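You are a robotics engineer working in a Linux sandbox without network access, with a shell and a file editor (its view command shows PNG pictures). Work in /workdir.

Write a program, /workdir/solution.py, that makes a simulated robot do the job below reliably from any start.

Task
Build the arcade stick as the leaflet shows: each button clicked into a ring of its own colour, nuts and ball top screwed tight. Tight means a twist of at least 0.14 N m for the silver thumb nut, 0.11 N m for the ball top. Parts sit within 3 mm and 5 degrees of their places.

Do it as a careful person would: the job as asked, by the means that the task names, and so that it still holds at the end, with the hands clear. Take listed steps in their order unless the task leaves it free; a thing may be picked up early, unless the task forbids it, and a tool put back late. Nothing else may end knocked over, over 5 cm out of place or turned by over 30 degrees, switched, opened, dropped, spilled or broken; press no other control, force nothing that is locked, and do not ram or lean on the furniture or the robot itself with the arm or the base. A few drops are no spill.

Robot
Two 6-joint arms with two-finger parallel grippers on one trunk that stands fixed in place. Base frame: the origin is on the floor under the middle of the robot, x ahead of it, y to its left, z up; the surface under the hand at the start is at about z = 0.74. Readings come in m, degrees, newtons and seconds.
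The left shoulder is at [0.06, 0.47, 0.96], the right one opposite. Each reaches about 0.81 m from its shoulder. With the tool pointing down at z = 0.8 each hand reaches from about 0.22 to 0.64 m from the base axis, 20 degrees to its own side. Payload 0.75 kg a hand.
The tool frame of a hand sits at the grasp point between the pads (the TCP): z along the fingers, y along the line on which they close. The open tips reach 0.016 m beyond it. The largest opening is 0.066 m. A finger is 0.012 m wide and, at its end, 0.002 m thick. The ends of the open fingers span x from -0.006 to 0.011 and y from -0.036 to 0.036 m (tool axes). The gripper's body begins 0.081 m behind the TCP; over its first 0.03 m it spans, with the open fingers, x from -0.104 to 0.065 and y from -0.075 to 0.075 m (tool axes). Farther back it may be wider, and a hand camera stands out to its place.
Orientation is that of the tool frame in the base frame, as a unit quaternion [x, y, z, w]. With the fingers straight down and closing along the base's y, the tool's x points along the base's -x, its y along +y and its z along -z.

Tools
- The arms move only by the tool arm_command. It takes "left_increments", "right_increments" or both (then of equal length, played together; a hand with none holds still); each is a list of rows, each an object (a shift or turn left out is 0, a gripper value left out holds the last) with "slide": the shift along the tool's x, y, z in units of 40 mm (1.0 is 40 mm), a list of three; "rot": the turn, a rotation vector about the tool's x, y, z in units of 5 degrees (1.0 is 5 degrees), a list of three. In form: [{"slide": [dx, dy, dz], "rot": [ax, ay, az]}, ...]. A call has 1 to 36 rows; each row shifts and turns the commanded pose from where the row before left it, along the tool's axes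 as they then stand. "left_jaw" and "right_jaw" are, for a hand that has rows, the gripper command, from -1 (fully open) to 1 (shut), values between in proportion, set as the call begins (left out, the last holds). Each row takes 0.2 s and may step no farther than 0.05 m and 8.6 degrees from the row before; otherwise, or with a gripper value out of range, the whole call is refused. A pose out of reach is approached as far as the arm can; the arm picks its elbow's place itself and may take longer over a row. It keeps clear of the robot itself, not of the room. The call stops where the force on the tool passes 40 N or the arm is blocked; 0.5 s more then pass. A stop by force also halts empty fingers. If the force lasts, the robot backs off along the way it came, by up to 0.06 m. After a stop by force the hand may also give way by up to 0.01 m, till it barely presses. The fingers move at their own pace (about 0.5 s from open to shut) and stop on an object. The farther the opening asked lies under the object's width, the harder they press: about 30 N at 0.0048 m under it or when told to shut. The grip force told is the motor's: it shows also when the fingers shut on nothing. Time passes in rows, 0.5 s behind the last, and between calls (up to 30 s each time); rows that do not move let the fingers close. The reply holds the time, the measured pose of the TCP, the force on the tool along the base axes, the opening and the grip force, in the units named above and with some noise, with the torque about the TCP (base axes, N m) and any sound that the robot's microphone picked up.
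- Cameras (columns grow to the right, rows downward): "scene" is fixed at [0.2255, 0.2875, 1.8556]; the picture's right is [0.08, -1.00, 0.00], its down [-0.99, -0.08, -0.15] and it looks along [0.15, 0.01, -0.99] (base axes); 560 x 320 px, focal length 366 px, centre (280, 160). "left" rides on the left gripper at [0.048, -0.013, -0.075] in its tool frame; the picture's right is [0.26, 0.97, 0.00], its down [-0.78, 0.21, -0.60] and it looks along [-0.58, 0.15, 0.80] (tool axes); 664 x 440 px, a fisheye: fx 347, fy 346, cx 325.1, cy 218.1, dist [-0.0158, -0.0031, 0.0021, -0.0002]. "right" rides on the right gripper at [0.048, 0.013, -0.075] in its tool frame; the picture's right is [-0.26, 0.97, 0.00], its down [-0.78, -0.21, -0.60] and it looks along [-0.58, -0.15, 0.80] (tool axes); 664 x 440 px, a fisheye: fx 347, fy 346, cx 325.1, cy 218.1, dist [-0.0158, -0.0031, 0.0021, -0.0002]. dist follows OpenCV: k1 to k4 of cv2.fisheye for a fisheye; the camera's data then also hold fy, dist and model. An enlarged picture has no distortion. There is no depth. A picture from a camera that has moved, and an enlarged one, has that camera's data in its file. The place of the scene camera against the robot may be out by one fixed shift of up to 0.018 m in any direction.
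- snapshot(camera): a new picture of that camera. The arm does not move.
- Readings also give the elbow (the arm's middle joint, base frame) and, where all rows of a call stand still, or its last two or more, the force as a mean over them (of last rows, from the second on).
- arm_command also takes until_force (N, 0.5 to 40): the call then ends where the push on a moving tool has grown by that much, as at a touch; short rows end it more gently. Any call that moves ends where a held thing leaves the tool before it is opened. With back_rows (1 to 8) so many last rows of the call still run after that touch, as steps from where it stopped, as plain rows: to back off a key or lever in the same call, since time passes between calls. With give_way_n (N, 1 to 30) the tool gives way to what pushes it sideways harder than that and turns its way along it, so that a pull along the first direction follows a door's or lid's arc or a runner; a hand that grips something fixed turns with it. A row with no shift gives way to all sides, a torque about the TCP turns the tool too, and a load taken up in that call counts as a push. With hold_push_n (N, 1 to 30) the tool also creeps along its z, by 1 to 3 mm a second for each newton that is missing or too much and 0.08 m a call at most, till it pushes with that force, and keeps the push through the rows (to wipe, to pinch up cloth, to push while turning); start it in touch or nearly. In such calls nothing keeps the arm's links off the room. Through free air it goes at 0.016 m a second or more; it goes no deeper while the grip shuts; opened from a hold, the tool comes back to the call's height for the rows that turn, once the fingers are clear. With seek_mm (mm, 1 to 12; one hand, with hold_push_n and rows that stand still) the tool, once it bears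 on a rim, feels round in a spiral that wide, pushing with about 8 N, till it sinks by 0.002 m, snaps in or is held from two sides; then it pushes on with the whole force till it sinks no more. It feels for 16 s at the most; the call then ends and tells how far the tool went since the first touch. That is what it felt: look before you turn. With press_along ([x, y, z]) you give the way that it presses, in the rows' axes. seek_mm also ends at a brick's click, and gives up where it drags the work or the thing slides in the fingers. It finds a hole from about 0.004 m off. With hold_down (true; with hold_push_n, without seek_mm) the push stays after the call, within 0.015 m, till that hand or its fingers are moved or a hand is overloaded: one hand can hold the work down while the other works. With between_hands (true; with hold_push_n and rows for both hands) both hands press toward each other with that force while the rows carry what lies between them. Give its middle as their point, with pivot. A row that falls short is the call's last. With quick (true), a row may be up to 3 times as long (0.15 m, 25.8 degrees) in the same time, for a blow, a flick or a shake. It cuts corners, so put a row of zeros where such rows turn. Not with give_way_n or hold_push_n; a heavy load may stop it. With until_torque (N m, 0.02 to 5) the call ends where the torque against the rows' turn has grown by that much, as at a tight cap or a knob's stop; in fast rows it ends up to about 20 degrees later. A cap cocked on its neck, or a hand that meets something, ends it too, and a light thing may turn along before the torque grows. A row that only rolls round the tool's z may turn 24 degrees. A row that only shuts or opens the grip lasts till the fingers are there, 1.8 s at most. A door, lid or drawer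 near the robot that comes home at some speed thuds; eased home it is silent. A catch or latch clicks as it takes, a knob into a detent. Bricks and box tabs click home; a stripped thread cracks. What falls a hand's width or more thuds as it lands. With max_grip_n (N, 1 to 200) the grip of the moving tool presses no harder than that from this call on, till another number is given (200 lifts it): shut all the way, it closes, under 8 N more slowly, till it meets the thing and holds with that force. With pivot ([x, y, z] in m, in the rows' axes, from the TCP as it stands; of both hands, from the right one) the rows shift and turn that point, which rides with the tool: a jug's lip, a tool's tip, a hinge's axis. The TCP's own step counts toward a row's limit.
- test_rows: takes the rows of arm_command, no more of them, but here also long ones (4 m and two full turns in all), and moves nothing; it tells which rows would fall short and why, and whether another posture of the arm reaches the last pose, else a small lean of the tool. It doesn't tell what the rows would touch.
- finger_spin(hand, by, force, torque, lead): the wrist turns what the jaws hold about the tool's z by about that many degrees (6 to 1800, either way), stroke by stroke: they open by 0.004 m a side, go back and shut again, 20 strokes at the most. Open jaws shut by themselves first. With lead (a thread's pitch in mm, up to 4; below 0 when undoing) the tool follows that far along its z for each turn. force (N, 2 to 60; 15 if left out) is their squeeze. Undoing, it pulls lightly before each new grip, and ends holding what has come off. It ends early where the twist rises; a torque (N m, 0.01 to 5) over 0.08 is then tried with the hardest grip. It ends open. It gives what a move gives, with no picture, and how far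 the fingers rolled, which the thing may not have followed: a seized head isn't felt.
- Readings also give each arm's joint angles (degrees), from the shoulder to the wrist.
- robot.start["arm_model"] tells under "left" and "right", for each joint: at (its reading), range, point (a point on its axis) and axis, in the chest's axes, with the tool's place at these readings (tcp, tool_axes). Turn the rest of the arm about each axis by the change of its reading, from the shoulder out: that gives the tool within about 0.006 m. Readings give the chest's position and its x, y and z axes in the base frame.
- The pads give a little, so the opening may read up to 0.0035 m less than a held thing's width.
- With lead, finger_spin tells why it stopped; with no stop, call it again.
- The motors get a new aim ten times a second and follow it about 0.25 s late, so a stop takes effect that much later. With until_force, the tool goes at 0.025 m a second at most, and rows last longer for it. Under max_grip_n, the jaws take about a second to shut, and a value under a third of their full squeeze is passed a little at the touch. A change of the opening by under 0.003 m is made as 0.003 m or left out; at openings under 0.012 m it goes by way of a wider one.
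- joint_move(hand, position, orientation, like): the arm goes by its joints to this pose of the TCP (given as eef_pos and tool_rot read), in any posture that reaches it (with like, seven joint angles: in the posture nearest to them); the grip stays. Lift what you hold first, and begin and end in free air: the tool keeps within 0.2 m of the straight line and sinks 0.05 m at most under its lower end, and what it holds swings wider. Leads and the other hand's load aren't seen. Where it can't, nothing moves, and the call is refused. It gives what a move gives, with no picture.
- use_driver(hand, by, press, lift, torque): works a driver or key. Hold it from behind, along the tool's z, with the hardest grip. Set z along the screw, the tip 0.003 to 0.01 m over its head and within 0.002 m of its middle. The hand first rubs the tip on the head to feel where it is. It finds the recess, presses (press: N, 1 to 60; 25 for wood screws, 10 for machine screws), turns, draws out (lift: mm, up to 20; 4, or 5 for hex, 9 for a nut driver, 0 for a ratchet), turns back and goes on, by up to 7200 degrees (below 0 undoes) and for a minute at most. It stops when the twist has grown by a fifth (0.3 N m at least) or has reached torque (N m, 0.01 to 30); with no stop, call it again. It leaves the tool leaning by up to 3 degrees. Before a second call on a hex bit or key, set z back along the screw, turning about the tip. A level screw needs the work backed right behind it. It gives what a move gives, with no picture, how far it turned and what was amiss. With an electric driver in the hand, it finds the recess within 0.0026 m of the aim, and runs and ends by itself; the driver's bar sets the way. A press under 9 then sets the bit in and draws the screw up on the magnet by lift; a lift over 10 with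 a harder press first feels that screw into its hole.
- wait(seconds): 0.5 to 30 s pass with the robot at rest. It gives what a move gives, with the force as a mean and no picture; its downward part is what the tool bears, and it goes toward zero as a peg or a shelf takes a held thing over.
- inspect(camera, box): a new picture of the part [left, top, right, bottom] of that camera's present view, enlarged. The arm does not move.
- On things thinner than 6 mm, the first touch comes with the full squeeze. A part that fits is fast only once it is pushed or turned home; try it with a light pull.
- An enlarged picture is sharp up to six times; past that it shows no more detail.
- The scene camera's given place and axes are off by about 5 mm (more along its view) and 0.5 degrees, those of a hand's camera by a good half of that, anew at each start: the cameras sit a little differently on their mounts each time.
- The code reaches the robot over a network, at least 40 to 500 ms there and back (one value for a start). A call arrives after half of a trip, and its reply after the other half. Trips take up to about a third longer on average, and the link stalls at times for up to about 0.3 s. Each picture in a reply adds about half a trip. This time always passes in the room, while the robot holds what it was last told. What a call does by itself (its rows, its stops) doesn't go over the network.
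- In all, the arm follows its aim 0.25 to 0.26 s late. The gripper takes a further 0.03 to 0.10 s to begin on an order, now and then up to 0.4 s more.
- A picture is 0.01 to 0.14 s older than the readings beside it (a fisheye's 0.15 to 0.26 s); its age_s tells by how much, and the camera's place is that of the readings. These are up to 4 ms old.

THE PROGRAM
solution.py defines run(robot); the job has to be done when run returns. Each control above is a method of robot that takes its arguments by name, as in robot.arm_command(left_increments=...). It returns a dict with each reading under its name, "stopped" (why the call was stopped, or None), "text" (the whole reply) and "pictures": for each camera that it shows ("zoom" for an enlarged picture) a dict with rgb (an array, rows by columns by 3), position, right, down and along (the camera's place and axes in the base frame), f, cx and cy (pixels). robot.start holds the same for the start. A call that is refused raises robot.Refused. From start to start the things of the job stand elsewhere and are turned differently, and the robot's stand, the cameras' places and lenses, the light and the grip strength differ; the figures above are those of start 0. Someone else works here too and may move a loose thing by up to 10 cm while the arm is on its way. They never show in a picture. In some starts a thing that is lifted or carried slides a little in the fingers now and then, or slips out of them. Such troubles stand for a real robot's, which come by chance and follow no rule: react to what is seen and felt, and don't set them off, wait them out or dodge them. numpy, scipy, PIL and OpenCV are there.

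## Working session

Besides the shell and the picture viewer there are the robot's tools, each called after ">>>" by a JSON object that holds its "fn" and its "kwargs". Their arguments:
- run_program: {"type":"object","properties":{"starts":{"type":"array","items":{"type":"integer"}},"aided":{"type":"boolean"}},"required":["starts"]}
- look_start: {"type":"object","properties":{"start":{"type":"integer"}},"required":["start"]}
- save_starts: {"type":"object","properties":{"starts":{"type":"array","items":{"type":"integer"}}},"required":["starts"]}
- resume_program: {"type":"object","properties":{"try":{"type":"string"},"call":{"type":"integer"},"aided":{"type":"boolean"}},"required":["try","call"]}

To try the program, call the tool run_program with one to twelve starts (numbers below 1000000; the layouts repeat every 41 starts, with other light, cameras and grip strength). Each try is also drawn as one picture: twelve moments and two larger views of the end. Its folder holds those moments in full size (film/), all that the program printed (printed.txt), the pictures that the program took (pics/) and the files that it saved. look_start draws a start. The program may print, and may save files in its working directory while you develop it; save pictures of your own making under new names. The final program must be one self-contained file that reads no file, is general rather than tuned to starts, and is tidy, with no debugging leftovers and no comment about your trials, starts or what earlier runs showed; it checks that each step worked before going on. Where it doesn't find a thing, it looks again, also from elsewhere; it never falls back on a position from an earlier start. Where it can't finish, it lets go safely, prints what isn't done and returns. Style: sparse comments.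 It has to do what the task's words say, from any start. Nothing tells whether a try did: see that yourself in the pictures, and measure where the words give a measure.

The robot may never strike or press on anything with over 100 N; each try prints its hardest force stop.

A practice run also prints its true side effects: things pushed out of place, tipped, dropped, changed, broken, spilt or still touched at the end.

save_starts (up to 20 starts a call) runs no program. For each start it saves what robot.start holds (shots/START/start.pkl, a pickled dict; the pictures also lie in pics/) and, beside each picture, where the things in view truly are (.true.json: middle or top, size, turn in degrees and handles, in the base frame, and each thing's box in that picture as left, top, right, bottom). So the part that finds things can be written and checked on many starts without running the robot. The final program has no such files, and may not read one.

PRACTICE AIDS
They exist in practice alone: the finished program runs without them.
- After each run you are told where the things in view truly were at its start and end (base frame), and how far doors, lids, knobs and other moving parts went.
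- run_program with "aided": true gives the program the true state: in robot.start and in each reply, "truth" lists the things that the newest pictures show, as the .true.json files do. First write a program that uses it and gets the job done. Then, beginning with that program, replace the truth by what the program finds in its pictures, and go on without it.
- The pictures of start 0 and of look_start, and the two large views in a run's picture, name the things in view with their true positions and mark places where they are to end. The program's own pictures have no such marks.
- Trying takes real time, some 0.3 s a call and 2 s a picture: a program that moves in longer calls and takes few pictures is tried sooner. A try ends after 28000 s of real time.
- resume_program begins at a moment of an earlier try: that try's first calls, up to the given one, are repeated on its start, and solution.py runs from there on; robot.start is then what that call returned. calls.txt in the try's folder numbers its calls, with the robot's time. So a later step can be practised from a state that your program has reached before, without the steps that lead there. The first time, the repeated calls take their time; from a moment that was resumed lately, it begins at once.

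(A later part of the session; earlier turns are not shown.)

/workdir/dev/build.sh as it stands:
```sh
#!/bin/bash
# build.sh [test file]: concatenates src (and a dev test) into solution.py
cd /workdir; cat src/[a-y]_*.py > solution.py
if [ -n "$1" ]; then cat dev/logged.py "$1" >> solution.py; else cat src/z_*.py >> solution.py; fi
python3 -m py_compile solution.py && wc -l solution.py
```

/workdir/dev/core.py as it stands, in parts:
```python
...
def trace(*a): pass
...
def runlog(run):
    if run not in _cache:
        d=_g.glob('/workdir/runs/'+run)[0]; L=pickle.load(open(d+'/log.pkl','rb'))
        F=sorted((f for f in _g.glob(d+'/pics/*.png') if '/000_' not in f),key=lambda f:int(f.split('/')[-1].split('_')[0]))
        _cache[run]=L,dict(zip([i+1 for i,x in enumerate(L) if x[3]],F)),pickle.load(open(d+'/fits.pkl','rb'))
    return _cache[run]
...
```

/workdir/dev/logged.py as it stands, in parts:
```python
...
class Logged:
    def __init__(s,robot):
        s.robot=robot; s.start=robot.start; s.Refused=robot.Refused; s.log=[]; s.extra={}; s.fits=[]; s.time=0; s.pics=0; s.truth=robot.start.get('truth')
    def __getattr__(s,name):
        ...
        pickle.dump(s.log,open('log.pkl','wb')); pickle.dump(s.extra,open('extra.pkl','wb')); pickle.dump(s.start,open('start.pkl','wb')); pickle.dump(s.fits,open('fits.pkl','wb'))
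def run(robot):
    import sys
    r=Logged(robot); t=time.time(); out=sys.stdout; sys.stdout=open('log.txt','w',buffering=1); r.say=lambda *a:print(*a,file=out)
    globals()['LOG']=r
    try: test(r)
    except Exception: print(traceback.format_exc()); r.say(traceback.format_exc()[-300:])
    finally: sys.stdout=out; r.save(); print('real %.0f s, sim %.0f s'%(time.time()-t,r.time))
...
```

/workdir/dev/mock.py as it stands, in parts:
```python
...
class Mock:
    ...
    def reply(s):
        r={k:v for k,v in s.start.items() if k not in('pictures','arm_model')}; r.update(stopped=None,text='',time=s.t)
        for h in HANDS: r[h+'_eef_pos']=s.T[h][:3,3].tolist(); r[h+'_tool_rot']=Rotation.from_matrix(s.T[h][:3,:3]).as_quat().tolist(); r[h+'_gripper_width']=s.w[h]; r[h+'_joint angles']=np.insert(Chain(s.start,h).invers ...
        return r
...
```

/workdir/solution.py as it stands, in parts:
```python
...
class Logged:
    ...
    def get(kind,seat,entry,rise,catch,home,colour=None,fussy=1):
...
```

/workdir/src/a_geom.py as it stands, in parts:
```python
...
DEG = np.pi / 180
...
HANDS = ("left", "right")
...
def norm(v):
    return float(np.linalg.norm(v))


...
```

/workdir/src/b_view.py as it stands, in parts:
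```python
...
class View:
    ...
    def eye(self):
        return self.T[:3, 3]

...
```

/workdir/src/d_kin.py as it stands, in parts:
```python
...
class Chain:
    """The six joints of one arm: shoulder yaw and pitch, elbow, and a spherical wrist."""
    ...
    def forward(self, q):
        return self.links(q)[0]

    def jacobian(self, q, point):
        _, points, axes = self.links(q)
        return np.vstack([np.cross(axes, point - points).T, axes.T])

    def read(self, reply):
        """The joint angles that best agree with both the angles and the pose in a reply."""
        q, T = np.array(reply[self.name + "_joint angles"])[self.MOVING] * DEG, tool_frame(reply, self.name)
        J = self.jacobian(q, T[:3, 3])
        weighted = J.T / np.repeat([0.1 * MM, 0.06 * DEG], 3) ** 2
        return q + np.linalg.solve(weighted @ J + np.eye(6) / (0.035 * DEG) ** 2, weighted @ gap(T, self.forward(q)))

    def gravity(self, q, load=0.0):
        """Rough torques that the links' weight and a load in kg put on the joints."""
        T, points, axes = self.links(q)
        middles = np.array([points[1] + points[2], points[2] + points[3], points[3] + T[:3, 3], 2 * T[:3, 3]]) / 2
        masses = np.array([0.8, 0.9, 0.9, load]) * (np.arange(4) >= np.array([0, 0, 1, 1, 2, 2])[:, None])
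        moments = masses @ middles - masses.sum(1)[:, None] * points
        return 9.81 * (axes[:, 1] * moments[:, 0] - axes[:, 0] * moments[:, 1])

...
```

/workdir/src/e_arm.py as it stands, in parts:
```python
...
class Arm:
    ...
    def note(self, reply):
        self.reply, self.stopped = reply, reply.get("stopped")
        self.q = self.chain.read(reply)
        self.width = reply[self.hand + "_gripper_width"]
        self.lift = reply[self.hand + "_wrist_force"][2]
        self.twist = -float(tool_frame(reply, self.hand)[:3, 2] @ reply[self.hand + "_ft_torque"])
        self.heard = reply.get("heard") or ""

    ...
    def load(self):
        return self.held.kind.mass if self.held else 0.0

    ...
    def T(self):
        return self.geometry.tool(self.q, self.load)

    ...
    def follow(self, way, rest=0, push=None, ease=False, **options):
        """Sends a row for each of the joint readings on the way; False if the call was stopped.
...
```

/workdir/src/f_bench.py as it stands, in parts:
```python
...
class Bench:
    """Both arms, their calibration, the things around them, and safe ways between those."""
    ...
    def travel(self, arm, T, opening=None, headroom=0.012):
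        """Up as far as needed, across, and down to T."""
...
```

```bash
cd /workdir; grep -n -B8 -A3 "blocked" runs/015_start1/log.txt | cut -c1-170 | head -40; grep -n -B8 -A1 "blocked" runs/015_start7/log.txt | cut -c1-170 | head -24; dev/py <<'E'
for run in ('015_start1','015_start7','014_start1'):
    L,F,_=runlog(run)
    for i,(n,k,r,p) in enumerate(L):
        if r.get('stopped') and 'block' in r['stopped']:
            h='left' if 'left_increments' in k else 'right'
            print(run,i,h,r['stopped'],{a:b for a,b in k.items() if 'incr' not in a})
            for w in k[h+'_increments'][:8]: print('   ',(np.array(w['slide'])*40).round(1),(np.array(w.get('rot',[0,0,0]))*5).round(1))
            for j in range(i-4,i+1):
                rr=L[j][2]
                if h+'_eef_pos' in rr: print(j,L[j][0],rr['time'],rr[h+'_eef_pos'],rr[h+'_joint angles'],rr[h+'_wrist_force'])
            print(r['text'][:300])
            break
E
```

```text
40-  61   97s    sink [-0.3  0.6  0.7 -0.   0.1 -0.1] 11.9
41-  66  103s locate board 0.44/697 [ 0.4 -0.2 -0.2 -0.  -0.  -0.5] pic66
42-  66  103s placed [ 0.   0.4  0.5 -0.1  0.1 -0.6]
43-  67  103s route weight left 0 [0.4112 0.2922 0.7511] 2.346
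44-  69  109s locate weight 0.64/201 [ 1.5  2.1 -0.1  0.6 -0.4  0.4] pic69
45-  74  115s grasp [-0.1  0.4  0.9 -0.   0.4 -0.4] opening 0.046
46-  75  117s width 0.0338
47-  77  118s grip weight 0.61/165 [ 0.   0.  -0.6  0.  -0.2 -0.2] pic77
48:  78  120s    > arm_command {'stopped': 'stopped in row 5 (left hand): the arm was blocked; the commanded pose is now the measured one', 'stops so far': 1, 'stopped in
49-Traceback (most recent call last):
50-  File "solution.py", line 1428, in run
51-    try: test(r)
--
56-  File "solution.py", line 1459, in get
57-    pose,opening=b.carry(arm,goal,rise*MM)
58-                 ~~~~~~~^^^^^^^^^^^^^^^^^^
59-  File "solution.py", line 1316, in carry
60-    self.travel(arm, arm.within_reach(lifted(pose, rise) @ inv(arm.grip)))
61-    ~~~~~~~~~~~^^^^^^^^^^^^^^^^^^^^^^^^^^^^^^^^^^^^^^^^^^^^^^^^^^^^^^^^^^^
62-  File "solution.py", line 1027, in travel
63-    raise Trouble(f"the {arm.hand} arm was stopped on its way: {arm.stopped}")
64:<run_path>.Trouble: the left arm was stopped on its way: stopped in row 5 (left hand): the arm was blocked; the commanded pose is now the measured one
65-
206- 369  453s pressed [ 2.2 -0.8 -0.8 -0.3 -0.3  0.1] 15.8
207- 374  459s locate button 0.54/356 [-1.   0.9  1.4  0.1  0.1 -0. ] pic374
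208- 374  459s placed [ 1.2  0.1  0.7 -0.2 -0.1  0.1]
209- 375  459s route washer left -20 [0.3852 0.3078 0.8064] 4.306
210- 377  462s locate washer 0.80/282 [ 1.2  0.5  0.7  0.  -0.1  0. ] pic377
211- 383  469s grasp [-0.1  0.3 -0.   0.  -0.6 -0.1] opening 0.052
212- 384  470s width 0.0387
213- 386  472s grip washer 0.71/241 [ 0.2  0.  -0.5  0.1  0.6  0. ] pic386
214: 387  473s    > arm_command {'stopped': 'stopped in row 5 (left hand): the arm was blocked; the commanded pose is now the measured one', 'stops so far': 1, 'stopped i
215-Traceback (most recent call last):
--
222-  File "solution.py", line 1459, in get
223-    pose,opening=b.carry(arm,goal,rise*MM)
224-                 ~~~~~~~^^^^^^^^^^^^^^^^^^
225-  File "solution.py", line 1316, in carry
226-    self.travel(arm, arm.within_reach(lifted(pose, rise) @ inv(arm.grip)))
227-    ~~~~~~~~~~~^^^^^^^^^^^^^^^^^^^^^^^^^^^^^^^^^^^^^^^^^^^^^^^^^^^^^^^^^^^
228-  File "solution.py", line 1027, in travel
229-    raise Trouble(f"the {arm.hand} arm was stopped on its way: {arm.stopped}")
230:<run_path>.Trouble: the left arm was stopped on its way: stopped in row 5 (left hand): the arm was blocked; the commanded pose is now the measured one
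231-
    [ 0.   0.3 -7. ] [0. 0. 0.]
    [0. 0. 0.] [ 0. -0. -0.]
    [3.8 4.7 3.5] [-0.4  0.1  3.3]
73 arm_command 115.1 [0.5906, 0.2199, 0.769] [25.3, 64.8, 0.0, 37.8, 0.0, 78.3, 78.8] [-0.3, 0.5, 0.4]
74 arm_command 116.7 [0.5913, 0.2202, 0.7677] [25.3, 64.7, 0.0, 38.1, -0.2, 77.8, 78.8] [2.6, -1.7, 2.8]
75 arm_command 118.4 [0.5859, 0.223, 0.7686] [25.2, 64.7, 0.0, 38.1, -0.2, 79.6, 78.6] [7.4, -4.4, -8.8]
77 arm_command 120.4 [0.5782, 0.2277, 0.7766] [25.1, 64.6, 0.0, 36.8, -0.2, 83.9, 78.6] [1.0, 0.2, -4.5]
time: 120.4
left_eef_pos: [0.5782, 0.2277, 0.7766]
left_tool_rot: [-0.45, 0.892, 0.038, -0.027]
left_wrist_force: [1.0, 0.2, -4.5]
left_ft_torque: [0.02, 0.04, 0.0]
left_gripper_width: 0.0338
left_gripper_force: 31.4
left_joint angles: [25.1, 64.6, 0.0, 36.8, -0.2, 83.9, 78.6]
left_elbow: [0.3288, 0
015_start7 386 left stopped in row 5 (left hand): the arm was blocked; the commanded pose is now the measured one {'quick': True}
    [-3.9  0.3 -9.3] [-0. -0.  0.]
    [ -9.9   0.8 -23.3] [-0.1 -0.  -0. ]
    [ -9.8   0.9 -23.3] [-0.1 -0.  -0.1]
    [ -9.8   0.9 -23.3] [-0.1 -0.  -0.3]
    [-3.9  0.4 -9.3] [-0.  -0.  -0.2]
    [0. 0. 0.] [-0.  0. -0.]
    [ 4.8 12.9  2.5] [0.1 0.5 2.9]
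    [ 8.9 29.3 -1.3] [0.8 0.5 5.6]
382 arm_command 468.7 [0.5147, 0.02, 0.7773] [50.1, 64.2, 0.0, 40.4, -20.0, 61.5, 55.5] [-1.9, 1.6, 0.3]
383 arm_command 470.1 [0.5146, 0.0199, 0.7772] [50.1, 64.3, 0.0, 40.4, -20.0, 61.5, 55.5] [-0.8, 1.8, 2.6]
384 arm_command 471.6 [0.5136, 0.0216, 0.7788] [50.0, 64.2, 0.0, 40.0, -19.5, 62.5, 54.9] [14.5, -14.6, -14.5]
386 arm_command 473.4 [0.5039, 0.0319, 0.7945] [50.1, 63.8, 0.0, 37.1, -18.4, 70.8, 52.0] [1.3, -2.1, 0.1]
time: 473.4
left_eef_pos: [0.5039, 0.0319, 0.7945]
left_tool_rot: [0.025, 0.985, 0.041, 0.165]
left_wrist_force: [1.3, -2.1, 0.1]
left_ft_torque: [0.0, 0.0, 0.0]
left_gripper_width: 0.0385
left_gripper_force: 31.9
left_joint angles: [50.1, 63.8, 0.0, 37.1, -18.4, 70.8, 52.0]
left_elbow: [0.249, 0.24
014_start1 88 left stopped in row 5 (left hand): the arm was blocked; the commanded pose is now the measured one {'quick': True}
    [ -0.2  -0.7 -13.3] [ 0.3 -0.1  0. ]
    [ -0.    0.4 -25.6] [-0.  0.  0.]
    [  0.2   0.5 -25.6] [-0.  0.  0.]
    [  0.1   0.2 -10.2] [-0.  0.  0.]
    [0. 0. 0.] [-0. -0. -0.]
    [5.1 7.8 3.8] [-0.4  0.1  5.6]
    [ 7.5 16.4  1.2] [-0.   0.  13.5]
    [11.  14.3  1.2] [-0.   0.  13.5]
84 arm_command 129.7 [0.59, 0.2189, 0.768] [25.3, 64.4, 0.0, 38.8, 0.0, 77.4, 79.3] [0.7, -1.1, 1.0]
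85 arm_command 131.2 [0.5897, 0.2203, 0.7666] [25.2, 64.3, 0.0, 39.1, 0.0, 77.2, 79.2] [-3.2, 1.3, 6.3]
86 arm_command 133.0 [0.5877, 0.221, 0.775] [25.2, 64.3, 0.0, 37.6, 0.1, 79.9, 79.2] [8.7, -4.6, -8.4]
88 arm_command 135.0 [0.5804, 0.2246, 0.7895] [25.2, 64.3, 0.0, 35.0, 0.1, 85.7, 79.2] [1.5, -0.4, -4.3]
time: 135.0
left_eef_pos: [0.5804, 0.2246, 0.7895]
left_tool_rot: [-0.454, 0.89, 0.033, -0.027]
left_wrist_force: [1.5, -0.4, -4.3]
left_ft_torque: [0.0, 0.01, 0.01]
left_gripper_width: 0.0338
left_gripper_force: 30.9
left_joint angles: [25.2, 64.3, 0.0, 35.0, 0.1, 85.7, 79.2]
left_elbow: [0.328, 0.
```

```bash
cd /workdir; N=70 dev/py <<'E'
rows=[]
for run in ('015_start1','015_start7','014_start1','014_start0','014_start7','013_start8','012_start0','012_start1','012_start8'):
    try: L,F,_=runlog(run)
    except Exception as e: print(run,e); continue
    st=pickle.load(open(f'/workdir/runs/{run}/start.pkl','rb')); C={h:Chain(st,h) for h in HANDS}; prev={}
    for i,(n,k,r,p) in enumerate(L):
        for h in HANDS:
            if h+'_increments' in k and h+'_eef_pos' in r:
                q=C[h].read(r); T=C[h].forward(q); J=C[h].jacobian(q,T[:3,3]); w=np.r_[r[h+'_wrist_force'],r[h+'_ft_torque']]
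                te=J.T@w; g=C[h].gravity(q)
                rows.append((run,i,h,q/DEG,te,g,(q-prev.get(h,q))/DEG,norm((T[:3,3]-C[h].shoulder)[:2]))); prev[h]=q
rows.sort(key=lambda x:-abs(x[5][1]+x[4][1]))
for x in rows[:28]: print(x[0],x[1],x[2][0],'J2 %.1f el %.1f'%(x[3][1],x[3][2]),'ext',x[4][1:3].round(1),'g',x[5][1:3].round(1),'sum',(x[4]+x[5])[1:3].round(1),'dq',x[6][1:3].round(1),'r %.3f'%x[7])
print()
up=[x for x in rows if x[6][1]<-1]; up.sort(key=lambda x:-x[7])
for x in up[:16]: print(x[0],x[1],x[2][0],'J2 %.1f el %.1f'%(x[3][1],x[3][2]),'ext',x[4][1:3].round(1),'g',x[5][1:3].round(1),'sum',(x[4]+x[5])[1:3].round(1),'dq',x[6][1:3].round(1),'r %.3f'%x[7])
E
```

```text
015_start7 384 l J2 64.2 el 40.0 ext [ 5.3 -0.6] g [10.5  4.1] sum [15.7  3.5] dq [-0.1 -0.4] r 0.638
015_start1 75 l J2 64.7 el 38.1 ext [3.4 0.2] g [10.2  3.8] sum [13.7  4. ] dq [-0.1 -0. ] r 0.581
014_start1 86 l J2 64.3 el 37.6 ext [ 3.1 -0.2] g [10.3  3.9] sum [13.3  3.7] dq [-0.  -1.5] r 0.583
014_start7 91 l J2 49.9 el 62.9 ext [3.3 1.4] g [9.5 3.7] sum [12.7  5.1] dq [-2.4 -0.3] r 0.548
015_start1 77 l J2 64.6 el 36.8 ext [2.5 1.1] g [10.2  3.8] sum [12.7  4.9] dq [-0.1 -1.3] r 0.572
014_start0 103 l J2 47.0 el 69.5 ext [3.4 1.5] g [9.2 3.6] sum [12.6  5. ] dq [-1.8 -0.2] r 0.533
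014_start1 88 l J2 64.3 el 35.0 ext [2.2 0.8] g [10.2  3.8] sum [12.5  4.7] dq [-0.  -2.6] r 0.575
015_start7 74 l J2 50.4 el 62.8 ext [2.7 0.3] g [9.5 3.7] sum [12.2  4. ] dq [-2.2  0. ] r 0.550
015_start7 301 l J2 28.2 el 95.2 ext [4.4 2.4] g [7.5 3.3] sum [11.9  5.8] dq [-0.  0.] r 0.448
014_start0 81 l J2 46.8 el 71.5 ext [2.4 0.2] g [9.1 3.5] sum [11.6  3.8] dq [-2.8 -0. ] r 0.537
014_start0 132 l J2 51.3 el 58.0 ext [1.7 0.6] g [9.6 3.8] sum [11.3  4.3] dq [-2.1 -0.7] r 0.560
015_start7 378 l J2 63.0 el 41.7 ext [0.9 1.3] g [10.4  4.1] sum [11.3  5.4] dq [ 2.3 -1.3] r 0.635
015_start7 380 l J2 63.5 el 40.4 ext [0.7 1.2] g [10.4  4.1] sum [11.2  5.3] dq [ 0.2 -0.3] r 0.638
015_start7 273 r J2 55.7 el 51.7 ext [1.1 0.1] g [9.9 3.8] sum [11.   3.9] dq [-2.  -0.3] r 0.569
014_start0 229 l J2 61.0 el 44.9 ext [0.8 0. ] g [10.1  3.8] sum [10.9  3.8] dq [-0.  -1.7] r 0.584
014_start0 353 l J2 60.1 el 45.7 ext [0.7 1.3] g [10.2  4. ] sum [10.9  5.3] dq [ 1.5 -0.9] r 0.615
015_start7 354 l J2 59.0 el 42.3 ext [0.8 0.2] g [10.1  3.9] sum [10.9  4.1] dq [-1.6 -0.1] r 0.584
012_start8 34 r J2 47.5 el 38.5 ext [1.2 1.5] g [9.7 4.1] sum [10.9  5.6] dq [ 16.  -10.7] r 0.585
014_start0 356 l J2 61.4 el 44.9 ext [0.6 1. ] g [10.3  4. ] sum [10.9  5. ] dq [-0.  0.] r 0.616
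014_start1 80 l J2 62.8 el 37.5 ext [0.6 1.1] g [10.2  3.9] sum [10.8  5. ] dq [ 1.1 -1.3] r 0.584
014_start0 85 l J2 39.0 el 91.3 ext [2.4 1.3] g [8.4 3.3] sum [10.8  4.6] dq [1.  0.5] r 0.529
014_start0 227 l J2 60.4 el 44.6 ext [ 0.7 -0.1] g [10.1  3.9] sum [10.8  3.7] dq [0.  0.9] r 0.584
015_start7 345 l J2 60.1 el 39.5 ext [0.6 0.2] g [10.2  3.9] sum [10.8  4.1] dq [-0.  -0.4] r 0.586
014_start0 352 l J2 58.7 el 46.6 ext [0.6 1.2] g [10.2  4. ] sum [10.8  5.2] dq [ 2.6 -4. ] r 0.611
014_start1 81 l J2 64.3 el 37.4 ext [0.5 0.8] g [10.3  3.9] sum [10.8  4.7] dq [ 1.5 -0.1] r 0.585
014_start0 357 l J2 61.4 el 44.9 ext [0.5 1. ] g [10.3  4. ] sum [10.7  4.9] dq [-0.  0.] r 0.616
014_start0 327 l J2 52.8 el 56.4 ext [0.7 1.3] g [10.   4.1] sum [10.7  5.4] dq [ 1.1 -0.8] r 0.628
015_start1 45 l J2 54.2 el 55.5 ext [1.  0.3] g [9.7 3.7] sum [10.7  4. ] dq [-1.6 -0.6] r 0.558

014_start0 332 l J2 54.6 el 50.4 ext [-0.3 -1.4] g [10.2  4.2] sum [9.9 2.8] dq [-2.8  0.1] r 0.645
014_start0 358 l J2 59.2 el 43.7 ext [ 0.1 -0.9] g [10.3  4.1] sum [10.3  3.1] dq [-2.2 -1.2] r 0.622
012_start8 40 r J2 23.2 el 71.9 ext [ 0.3 -0.9] g [8.3 4.5] sum [8.5 3.6] dq [-8.6 16.5] r 0.600
012_start0 28 r J2 30.2 el 77.9 ext [ 0.1 -0.7] g [8.6 4.2] sum [8.7 3.5] dq [-10.6  38. ] r 0.592
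012_start0 31 r J2 28.8 el 81.1 ext [ 0.5 -0.5] g [8.5 4.2] sum [9.  3.7] dq [-1.4  3.2] r 0.591
015_start7 344 l J2 60.2 el 40.0 ext [ 0.5 -0.3] g [10.2  3.9] sum [10.6  3.6] dq [-1.1 -1.3] r 0.586
014_start0 224 l J2 59.3 el 45.8 ext [ 0.1 -0.3] g [10.1  3.9] sum [10.2  3.6] dq [-1.2  0.5] r 0.585
015_start7 347 l J2 59.0 el 41.7 ext [-0.6 -1.4] g [10.1  3.9] sum [9.6 2.5] dq [-1.1  2.2] r 0.584
015_start7 354 l J2 59.0 el 42.3 ext [0.8 0.2] g [10.1  3.9] sum [10.9  4.1] dq [-1.6 -0.1] r 0.584
014_start0 236 l J2 58.6 el 45.9 ext [ 0.  -0.8] g [10.1  3.9] sum [10.1  3.1] dq [-1.6 -0.6] r 0.583
012_start8 36 r J2 19.2 el 83.8 ext [ 0.4 -0.7] g [7.7 4.4] sum [8.2 3.7] dq [-28.3  45.3] r 0.573
015_start7 273 r J2 55.7 el 51.7 ext [1.1 0.1] g [9.9 3.8] sum [11.   3.9] dq [-2.  -0.3] r 0.569
014_start1 47 l J2 55.7 el 54.9 ext [-0.2 -1.4] g [9.8 3.7] sum [9.6 2.3] dq [-1.3  1.2] r 0.563
014_start0 132 l J2 51.3 el 58.0 ext [1.7 0.6] g [9.6 3.8] sum [11.3  4.3] dq [-2.1 -0.7] r 0.560
014_start1 51 l J2 54.2 el 54.7 ext [0.8 0.2] g [9.8 3.7] sum [10.6  3.9] dq [-1.3 -0.4] r 0.560
015_start1 45 l J2 54.2 el 55.5 ext [1.  0.3] g [9.7 3.7] sum [10.7  4. ] dq [-1.6 -0.6] r 0.558
```

```bash
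cd /workdir; cat > dev/t_j2.py <<'E'
def test(robot):
    b=Bench(robot); L,R=b.arms
    for a in b.arms: b.travel(a,None)
    for a,az in((R,0),(L,-55)):
        def to(j2,el,j5,n=8,**k):
            g=np.array([a.chain.side*az,j2,el,0,j5,0])*DEG; q=a.q
            ok=a.follow([q+(g-q)*(i+1)/n for i in range(n)],2,**k)
            J=a.chain.jacobian(a.q,a.chain.forward(a.q)[:3,3]); te=J.T@np.r_[a.reply[a.hand+'_wrist_force'],a.reply[a.hand+'_ft_torque']]
            trace(a.hand,(j2,el,j5),(a.q/DEG)[[1,2,4]].round(1).tolist(),'g %.1f ext %.1f z %.3f'%(a.chain.gravity(a.q)[1],te[1],a.T[2,3]),ok)
        to(20,70,60,12,quick=True)
        for j2,el,j5 in((58,32,15),(61,38,50),(63,36,50),(65,32,50),(67,30,50),(65,25,15)):
            to(j2-6,el,j5,10); to(j2,el,j5,5); to(j2-2,el,j5,3); to(j2-4,el,j5,3); to(j2-8,el,j5,3)
            if a.q[1]/DEG>j2-4:
                trace('stuck'); to(j2,el+15,j5+10,6); to(j2-8,el+15,j5+10,4)
        to(20,70,60,12); b.travel(a,None)
E
dev/build.sh dev/t_j2.py
```

```text
1454 solution.py
```

>>> {"fn": "run_program", "kwargs": {"starts": [7]}}

```text
start 7: the program ran to its end; ended at 141 s after 68 calls; force stops 0; side effects: none; picture: runs/016_start7/film.png
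truly, at the start (base frame, m): steel weight middle [0.556, 0.243, 0.756], turned -109.0 degrees; encoder board middle [0.556, 0.408, 0.755], turned 32.0 degrees; lever unit middle [0.485, 0.566, 0.794], turned 64.0 degrees; button panel middle [0.355, 0.528, 0.772], turned -90.0 degrees; dust washer middle [0.52, 0.028, 0.761], turned 90.0 degrees; shaft sleeve middle [0.473, -0.162, 0.762], turned 146.0 degrees; silver thumb nut middle [0.261, 0.224, 0.755], turned 28.0 degrees; silver thumb nut middle [0.411, -0.024, 0.755], turned 118.0 degrees; silver thumb nut middle [0.533, -0.194, 0.755], turned -146.0 degrees; silver thumb nut middle [0.451, -0.114, 0.755], turned 20.0 degrees; red arcade button middle [0.365, -0.027, 0.763], turned 90.0 degrees; red arcade button middle [0.295, -0.092, 0.763], turned 90.0 degrees; yellow arcade button middle [0.298, -0.243, 0.756], turned 34.0 degrees; yellow arcade button middle [0.419, -0.191, 0.763], turned -154.0 degrees; green arcade button middle [0.258, -0.163, 0.763], turned -170.0 degrees; green arcade button middle [0.455, 0.036, 0.763], turned -55.0 degrees
truly, at the end (base frame, m): steel weight middle [0.556, 0.243, 0.756], turned -109.0 degrees; encoder board middle [0.556, 0.408, 0.755], turned 32.0 degrees; lever unit middle [0.485, 0.566, 0.794], turned 64.0 degrees; button panel middle [0.355, 0.528, 0.772], turned -90.0 degrees; dust washer middle [0.52, 0.028, 0.761], turned 90.0 degrees; shaft sleeve middle [0.473, -0.162, 0.762], turned 146.0 degrees; silver thumb nut middle [0.261, 0.224, 0.755], turned 28.0 degrees; silver thumb nut middle [0.411, -0.024, 0.755], turned 118.0 degrees; silver thumb nut middle [0.533, -0.194, 0.755], turned -146.0 degrees; silver thumb nut middle [0.451, -0.114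, 0.755], turned 20.0 degrees; red arcade button middle [0.365, -0.027, 0.763], turned 90.0 degrees; red arcade button middle [0.295, -0.092, 0.763], turned 90.0 degrees; yellow arcade button middle [0.298, -0.243, 0.756], turned 34.0 degrees; yellow arcade button middle [0.419, -0.191, 0.763], turned -154.0 degrees; green arcade button middle [0.258, -0.163, 0.763], turned -170.0 degrees; green arcade button middle [0.455, 0.036, 0.763], turned -55.0 degrees
real 88 s, sim 141 s
```

```bash
cd /workdir; cut -c1-130 runs/016_start7/log.txt | head -90
```

```text
   3    8s right (20, 70, 60) [19.7, 70.0, 60.2] g 7.8 ext 0.5 z 1.051 True
   4   11s right (52, 32, 15) [51.0, 33.8, 14.0] g 10.7 ext 0.1 z 1.099 True
   5   13s right (58, 32, 15) [58.2, 31.4, 15.3] g 11.0 ext -0.4 z 1.017 True
   6   15s right (56, 32, 15) [56.1, 32.2, 14.8] g 10.9 ext 0.6 z 1.042 True
   7   16s right (54, 32, 15) [54.3, 31.5, 15.4] g 10.8 ext 1.7 z 1.070 True
   8   18s right (50, 32, 15) [50.5, 31.4, 15.6] g 10.6 ext 1.1 z 1.121 True
   9   21s right (55, 38, 50) [54.5, 37.8, 49.8] g 10.5 ext -0.5 z 0.916 True
  10   23s right (61, 38, 50) [60.8, 38.8, 49.5] g 10.6 ext -0.3 z 0.833 True
  11   24s right (59, 38, 50) [59.6, 37.2, 50.6] g 10.7 ext 1.0 z 0.857 True
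  12   26s right (57, 38, 50) [56.9, 38.2, 49.6] g 10.6 ext -0.4 z 0.885 True
  13   28s right (53, 38, 50) [52.9, 37.7, 49.8] g 10.5 ext 0.3 z 0.936 True
  14   31s right (57, 36, 50) [56.8, 36.3, 50.5] g 10.6 ext -0.3 z 0.898 True
  15   33s right (63, 36, 50) [62.9, 36.0, 49.4] g 10.7 ext -0.7 z 0.827 True
  16   34s right (61, 36, 50) [60.9, 36.2, 50.1] g 10.7 ext -0.6 z 0.849 True
  17   36s right (59, 36, 50) [59.7, 35.3, 50.4] g 10.7 ext 0.7 z 0.869 True
  18   37s right (55, 36, 50) [55.5, 35.2, 50.6] g 10.6 ext 0.5 z 0.921 True
  19   40s right (59, 32, 50) [58.3, 32.7, 49.6] g 10.7 ext 0.8 z 0.907 True
  20   42s right (65, 32, 50) [64.8, 32.2, 49.9] g 10.8 ext 0.6 z 0.830 True
  21   44s right (63, 32, 50) [63.2, 31.8, 49.7] g 10.8 ext 0.0 z 0.853 True
  22   45s right (61, 32, 50) [61.0, 32.5, 50.0] g 10.8 ext 0.6 z 0.875 True
  23   47s right (57, 32, 50) [56.4, 32.9, 49.4] g 10.7 ext 0.1 z 0.929 True
  24   50s right (61, 30, 50) [61.2, 29.3, 50.4] g 10.8 ext 0.7 z 0.894 True
  25   52s right (67, 30, 50) [66.2, 30.3, 49.8] g 10.9 ext -4.5 z 0.826 True
  26   54s right (65, 30, 50) [66.2, 28.8, 50.4] g 10.9 ext -0.1 z 0.836 True
  27   55s right (63, 30, 50) [62.7, 31.1, 49.5] g 10.8 ext -0.2 z 0.864 True
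  28   57s right (59, 30, 50) [59.2, 29.5, 50.5] g 10.8 ext 0.9 z 0.918 True
  29   60s right (59, 25, 15) [58.8, 24.8, 14.9] g 11.0 ext 0.3 z 1.069 True
  30   62s right (65, 25, 15) [64.8, 25.9, 14.7] g 11.2 ext -0.8 z 0.977 True
  31   63s right (63, 25, 15) [63.4, 24.5, 15.0] g 11.2 ext 0.8 z 1.007 True
  32   65s right (61, 25, 15) [60.9, 24.7, 15.6] g 11.1 ext 1.3 z 1.038 True
  33   66s right (57, 25, 15) [57.1, 24.9, 14.8] g 10.9 ext 0.3 z 1.091 True
  34   70s right (20, 70, 60) [20.6, 69.0, 60.5] g 7.9 ext 0.1 z 1.049 True
  36   76s left (20, 70, 60) [19.0, 70.9, 59.9] g 7.7 ext -0.0 z 1.052 True
  37   79s left (52, 32, 15) [53.7, 28.4, 16.7] g 10.8 ext -0.3 z 1.101 True
  38   81s left (58, 32, 15) [58.1, 31.9, 14.8] g 11.0 ext -0.3 z 1.017 True
  39   83s left (56, 32, 15) [56.1, 32.8, 15.0] g 10.9 ext 0.9 z 1.036 True
  40   84s left (54, 32, 15) [53.4, 32.2, 14.3] g 10.8 ext 0.4 z 1.080 True
  41   86s left (50, 32, 15) [50.6, 30.6, 15.9] g 10.6 ext 1.5 z 1.125 True
  42   89s left (55, 38, 50) [54.8, 38.6, 49.5] g 10.5 ext -0.2 z 0.908 True
  43   91s left (61, 38, 50) [61.4, 37.6, 50.3] g 10.7 ext 0.5 z 0.832 True
  44   92s left (59, 38, 50) [59.2, 38.1, 50.6] g 10.6 ext 0.3 z 0.856 True
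  45   94s left (57, 38, 50) [56.9, 37.5, 49.8] g 10.6 ext 1.7 z 0.889 True
  46   96s left (53, 38, 50) [52.8, 38.4, 50.0] g 10.5 ext 0.3 z 0.932 True
  47   99s left (57, 36, 50) [57.4, 35.3, 50.3] g 10.6 ext 0.1 z 0.898 True
  48  101s left (63, 36, 50) [62.9, 36.2, 49.8] g 10.7 ext -0.9 z 0.825 True
  49  102s left (61, 36, 50) [60.7, 36.5, 49.9] g 10.7 ext 1.3 z 0.850 True
  50  104s left (59, 36, 50) [59.0, 35.4, 50.2] g 10.7 ext 0.1 z 0.878 True
  51  105s left (55, 36, 50) [55.8, 35.7, 50.3] g 10.6 ext 0.8 z 0.914 True
  52  108s left (59, 32, 50) [58.8, 31.7, 49.9] g 10.7 ext 0.1 z 0.908 True
  53  110s left (65, 32, 50) [65.1, 32.5, 50.1] g 10.8 ext 0.3 z 0.824 True
  54  112s left (63, 32, 50) [62.6, 32.0, 49.7] g 10.8 ext -0.4 z 0.859 True
  55  114s left (61, 32, 50) [60.8, 32.1, 49.9] g 10.8 ext 0.2 z 0.880 True
  56  115s left (57, 32, 50) [57.3, 32.0, 50.3] g 10.7 ext 0.8 z 0.923 True
  57  118s left (61, 30, 50) [60.5, 30.1, 49.4] g 10.8 ext -0.7 z 0.900 True
  58  120s left (67, 30, 50) [67.2, 30.1, 50.3] g 10.9 ext 0.3 z 0.815 True
  59  122s left (65, 30, 50) [64.9, 30.1, 49.5] g 10.9 ext -0.1 z 0.844 True
  60  123s left (63, 30, 50) [63.1, 29.8, 50.5] g 10.8 ext -0.4 z 0.868 True
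  61  125s left (59, 30, 50) [58.9, 30.6, 50.0] g 10.8 ext 0.3 z 0.915 True
  62  128s left (59, 25, 15) [59.0, 25.4, 14.6] g 11.0 ext -0.1 z 1.061 True
  63  130s left (65, 25, 15) [65.6, 23.3, 15.8] g 11.3 ext -0.5 z 0.985 True
  64  132s left (63, 25, 15) [63.4, 24.6, 15.4] g 11.2 ext 1.1 z 1.006 True
  65  133s left (61, 25, 15) [60.7, 26.0, 14.8] g 11.1 ext 1.5 z 1.032 True
  66  135s left (57, 25, 15) [56.5, 25.0, 14.4] g 10.9 ext 0.0 z 1.099 True
  67  138s left (20, 70, 60) [20.7, 69.6, 60.4] g 7.9 ext 0.4 z 1.044 True
```

```bash
cd /workdir; python3 dev/show.py 015_start1 69 77 015_start7/377 386 -c 2 -s 640 -n
```

```text
(no output)
```

View /workdir/pics/v.png

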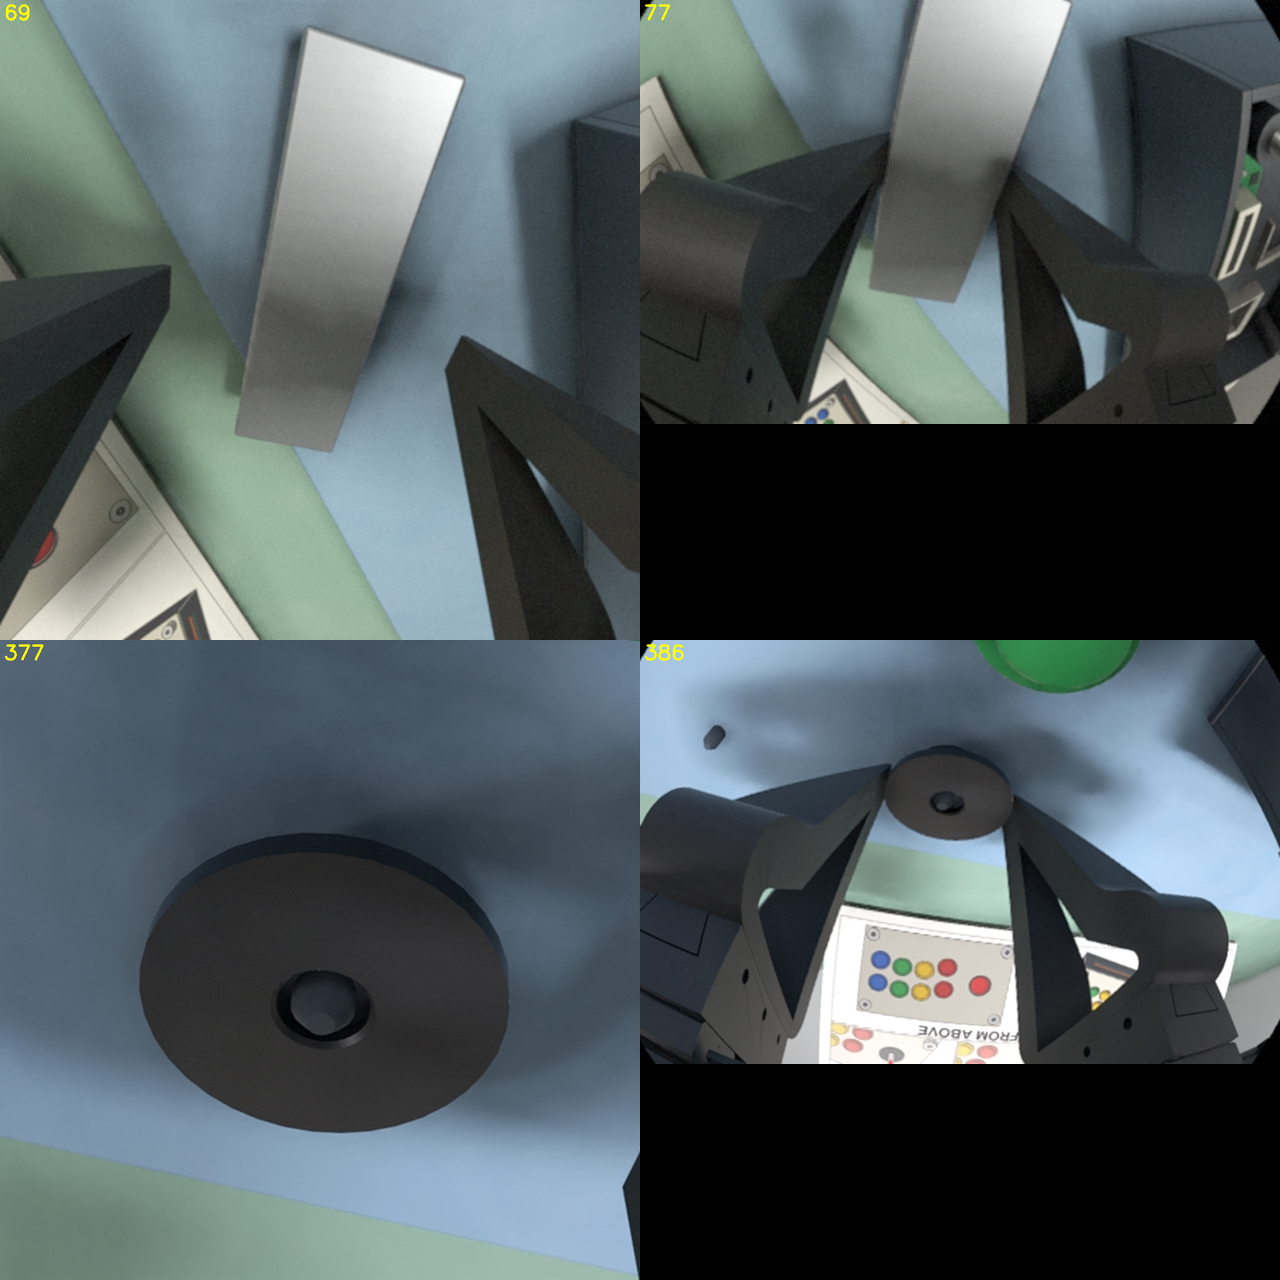

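```bash
cd /workdir; sed -n 72,80p runs/015_start1/calls.txt | cut -c1-140
python3 - <<'E'
s=open('/workdir/dev/logged.py').read()
s=s.replace("def run(robot):","""class _P(pickle.Pickler):
    def persistent_id(s,o):
        if o is LOG: return 'LOG'
        if isinstance(o,(type,Kind,Shape)): return next((k for k,v in globals().items() if v is o),None)
class _Q(pickle.Unpickler):
    def persistent_load(s,k): return globals()[k]
def checkpoint(*state):
    _P(open('state%d.pkl'%(len(LOG.log)+LOG.first),'wb')).dump(state); trace('checkpoint',len(LOG.log)+LOG.first)
def restore(run,call):
    LOG.first=call; return _Q(open('/workdir/runs/%s/state%d.pkl'%(run,call),'rb')).load()
def run(robot):""").replace("s.time=0; s.pics=0;","s.time=0; s.pics=0; s.first=0;")
open('/workdir/dev/logged.py','w').write(s)
E
cat > dev/t_j2.py <<'E'
def test(robot):
    now=robot.start; trace(list(now.keys()))
    robot.start=pickle.load(open('/workdir/runs/015_start1/start.pkl','rb'))
    b=Bench(robot); a,R=b.arms; a.note(now)
    def show(tag):
        J=a.chain.jacobian(a.q,a.chain.forward(a.q)[:3,3]); te=J.T@np.r_[a.reply[a.hand+'_wrist_force'],a.reply[a.hand+'_ft_torque']]
        trace(tag,(a.q/DEG)[[1,2,4]].round(1).tolist(),'g %.1f ext %.1f %.1f z %.4f'%(a.chain.gravity(a.q)[1],te[1],te[2],a.T[2,3]),a.stopped)
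    a.FRICTION=a.FRICTION*0; a.LOAD_FRICTION=a.LOAD_FRICTION*0
    show('start'); q0=a.q
    for k in range(1,9):
        a.follow([q0-np.eye(6)[1]*k*DEG],1,push=0); show('J2 -%d'%k)
        if a.stopped or a.q[1]<q0[1]-2*DEG: break
    a.note(robot.wait(seconds=3)); show('wait')
    q0=a.q if a.pressed is None else a.pressed
    for k in range(1,7):
        a.follow([q0+np.array([0,0,-1.5,0,1.5,0])*k*DEG],1,push=0); show('el -%d'%k)
    q0=a.q; a.pressed=None
    for k in range(1,9):
        a.follow([q0+np.array([0,-2,3,0,-1,0])*k*DEG],1,push=0); show('in %d'%k)
E
dev/build.sh dev/t_j2.py
```

```text
72 113.2 s arm_command
73 114.2 s arm_command
74 115.1 s arm_command
75 116.7 s arm_command
76 118.4 s arm_command
77 118.6 s snapshot
78 120.4 s arm_command
1468 solution.py
```

>>> {"fn": "resume_program", "kwargs": {"try": "015_start1", "call": 75}}

```text
start 1: the program ran to its end; ended at 148 s after 23 calls; force stops 2, the hardest at 40 N; side effects: as weight is still touched; picture: runs/017_start1/film.png
truly, at the start (base frame, m): steel weight middle [0.589, 0.216, 0.756], turned -124.0 degrees; encoder board middle [0.612, 0.398, 0.755], turned -1.0 degrees; lever unit middle [0.551, 0.694, 0.794], turned 77.0 degrees; button panel middle [0.405, 0.628, 0.772], turned -90.0 degrees; dust washer middle [0.57, 0.128, 0.761], turned 90.0 degrees; shaft sleeve middle [0.563, 0.057, 0.762], turned 54.0 degrees; silver thumb nut middle [0.327, 0.172, 0.755], turned -27.0 degrees; silver thumb nut middle [0.518, 0.084, 0.755], turned -25.0 degrees; silver thumb nut middle [0.581, -0.092, 0.755], turned 155.0 degrees; silver thumb nut middle [0.525, -0.007, 0.755], turned -79.0 degrees; red arcade button middle [0.436, 0.081, 0.763],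 turned 102.0 degrees; red arcade button middle [0.338, -0.05, 0.763], turned -18.0 degrees; yellow arcade button middle [0.356, -0.143, 0.756], turned -11.0 degrees; yellow arcade button middle [0.465, 0.024, 0.763], turned 84.0 degrees; green arcade button middle [0.59, 0.014, 0.763], turned -5.0 degrees; green arcade button middle [0.276, 0.068, 0.756], turned -93.0 degrees
truly, at the end (base frame, m): steel weight middle [0.544, 0.234, 0.757], turned -120.0 degrees; encoder board middle [0.463, 0.29, 0.765], turned -94.0 degrees; lever unit middle [0.551, 0.694, 0.794], turned 77.0 degrees; button panel middle [0.405, 0.628, 0.772], turned -90.0 degrees; dust washer middle [0.57, 0.128, 0.761], turned 90.0 degrees; shaft sleeve middle [0.563, 0.057, 0.762], turned 54.0 degrees; silver thumb nut middle [0.327, 0.172, 0.755], turned -27.0 degrees; silver thumb nut middle [0.518, 0.084, 0.755], turned -25.0 degrees; silver thumb nut middle [0.581, -0.092, 0.755], turned 155.0 degrees; silver thumb nut middle [0.525, -0.007, 0.755], turned -79.0 degrees; red arcade button middle [0.436, 0.081, 0.763], turned 102.0 degrees; red arcade button middle [0.338, -0.05, 0.763], turned -18.0 degrees; yellow arcade button middle [0.356, -0.143, 0.756], turned -11.0 degrees; yellow arcade button middle [0.465, 0.024, 0.763], turned 84.0 degrees; green arcade button middle [0.59, 0.014, 0.763], turned -5.0 degrees; green arcade button middle [0.276, 0.068, 0.756], turned -93.0 degrees
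real 50 s, sim 148 s
```

```bash
cd /workdir; cut -c1-250 runs/017*/log.txt | head -40
```

```text
   0    0s ['stopped', 'text', 'time', 'left_eef_pos', 'left_tool_rot', 'left_wrist_force', 'left_mean force', 'left_ft_torque', 'left_gripper_width', 'left_gripper_force', 'left_joint angles', 'left_elbow', 'right_eef_pos', 'right_tool_rot', 'right_
   0    0s start [64.7, 38.1, 77.8] g 10.3 ext -1.6 -1.4 z 0.7678 None
   1  118s J2 -1 [64.6, 38.3, 77.8] g 10.3 ext -0.3 -0.5 z 0.7679 None
   2  119s J2 -2 [64.6, 38.3, 77.8] g 10.3 ext 2.9 0.9 z 0.7681 None
   3  120s J2 -3 [64.5, 38.6, 77.7] g 10.3 ext 4.2 1.6 z 0.7682 None
   4  121s J2 -4 [64.4, 38.6, 77.6] g 10.3 ext 3.5 0.7 z 0.7690 None
   5  122s J2 -5 [64.3, 38.4, 77.7] g 10.3 ext 3.2 -0.1 z 0.7703 None
   6  124s J2 -6 [64.3, 38.5, 77.5] g 10.3 ext 3.4 -1.2 z 0.7707 None
   7  125s J2 -7 [64.2, 38.4, 77.7] g 10.3 ext 3.7 -0.6 z 0.7714 None
   8  126s    > arm_command {'stopped': 'stopped in row 2 (left hand): the arm was blocked; the commanded pose is now the measured one', 'stops so far': 1, 'stopped in row 2 (left hand)': 'the arm was blocked; the commanded pose is now the measured o
   8  126s J2 -8 [64.2, 38.6, 77.7] g 10.3 ext 3.3 2.2 z 0.7711 stopped in row 2 (left hand): the arm was blocked; the commanded pose is now the measured one
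   9  130s    > wait {'stops so far': 1}
   9  130s wait [64.2, 38.8, 77.5] g 10.3 ext 2.5 0.9 z 0.7696 None
  10  131s    > arm_command {'stops so far': 1}
  10  131s el -1 [64.2, 38.3, 78.5] g 10.3 ext 3.3 2.5 z 0.7722 None
  11  132s    > arm_command {'stops so far': 1}
  11  132s el -2 [64.3, 36.7, 80.0] g 10.3 ext 3.5 2.4 z 0.7795 None
  12  133s    > arm_command {'stops so far': 1}
  12  133s el -3 [64.3, 35.1, 81.6] g 10.3 ext 2.9 1.6 z 0.7875 None
  13  134s    > arm_command {'stops so far': 1}
  13  134s el -4 [64.4, 34.6, 82.6] g 10.3 ext 3.4 2.4 z 0.7899 None
  14  135s    > arm_command {'stops so far': 1}
  14  135s el -5 [64.4, 32.3, 84.5] g 10.3 ext 3.5 2.2 z 0.8008 None
  15  137s    > arm_command {'stops so far': 1}
  15  137s el -6 [64.5, 31.0, 85.9] g 10.3 ext 3.2 2.1 z 0.8073 None
  16  138s    > arm_command {'stops so far': 1}
  16  138s in 1 [64.3, 33.3, 85.0] g 10.3 ext 1.9 -0.4 z 0.7967 None
  17  139s    > arm_command {'stops so far': 1}
  17  139s in 2 [64.2, 35.7, 84.3] g 10.2 ext 2.2 -1.4 z 0.7859 None
  18  140s    > arm_command {'stops so far': 1}
  18  140s in 3 [64.1, 39.0, 83.2] g 10.2 ext 2.6 -2.3 z 0.7711 None
  19  141s    > arm_command {'stopped': 'stopped in row 2 (left hand): the arm was blocked; the commanded pose is now the measured one', 'stops so far': 2, 'stopped in row 2 (left hand)': 'the arm was blocked; the commanded pose is now the measured o
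  19  141s in 4 [63.4, 40.8, 82.1] g 10.1 ext 2.5 2.0 z 0.7688 stopped in row 2 (left hand): the arm was blocked; the commanded pose is now the measured one
  20  143s    > arm_command {'stopped': 'stopped in row 3 (left hand): the arm was blocked; the commanded pose is now the measured one', 'stops so far': 3, 'stopped in row 3 (left hand)': 'the arm was blocked; the commanded pose is now the measured o
  20  143s in 5 [61.8, 44.2, 80.6] g 10.0 ext 0.0 0.3 z 0.7686 stopped in row 3 (left hand): the arm was blocked; the commanded pose is now the measured one
  21  145s    > arm_command {'stopped': 'stopped in row 3 (left hand): the arm was blocked; the commanded pose is now the measured one', 'stops so far': 4, 'stopped in row 3 (left hand)': 'the arm was blocked; the commanded pose is now the measured o
  21  145s in 6 [59.9, 48.0, 78.5] g 9.9 ext 0.8 0.8 z 0.7685 stopped in row 3 (left hand): the arm was blocked; the commanded pose is now the measured one
  22  146s    > arm_command {'stopped': 'stopped in row 3 (left hand): the force on the tool passed its limit at 40 N (the readings are from after the stop); the commanded pose is now the measured one', 'stops so far': '5, the hardest at 40 N', 'stop
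  22  146s in 7 [58.8, 50.2, 77.6] g 9.9 ext 1.5 1.0 z 0.7685 stopped in row 3 (left hand): the force on the tool passed its limit at 40 N (the readings are from after the stop); the commanded pose is now the measured one
  23  148s    > arm_command {'stopped': 'stopped in row 3 (left hand): the force on the tool passed its limit at 40 N (the readings are from after the stop); the commanded pose is now the measured one', 'stops so far': '6, the hardest at 40 N', 'stop
```

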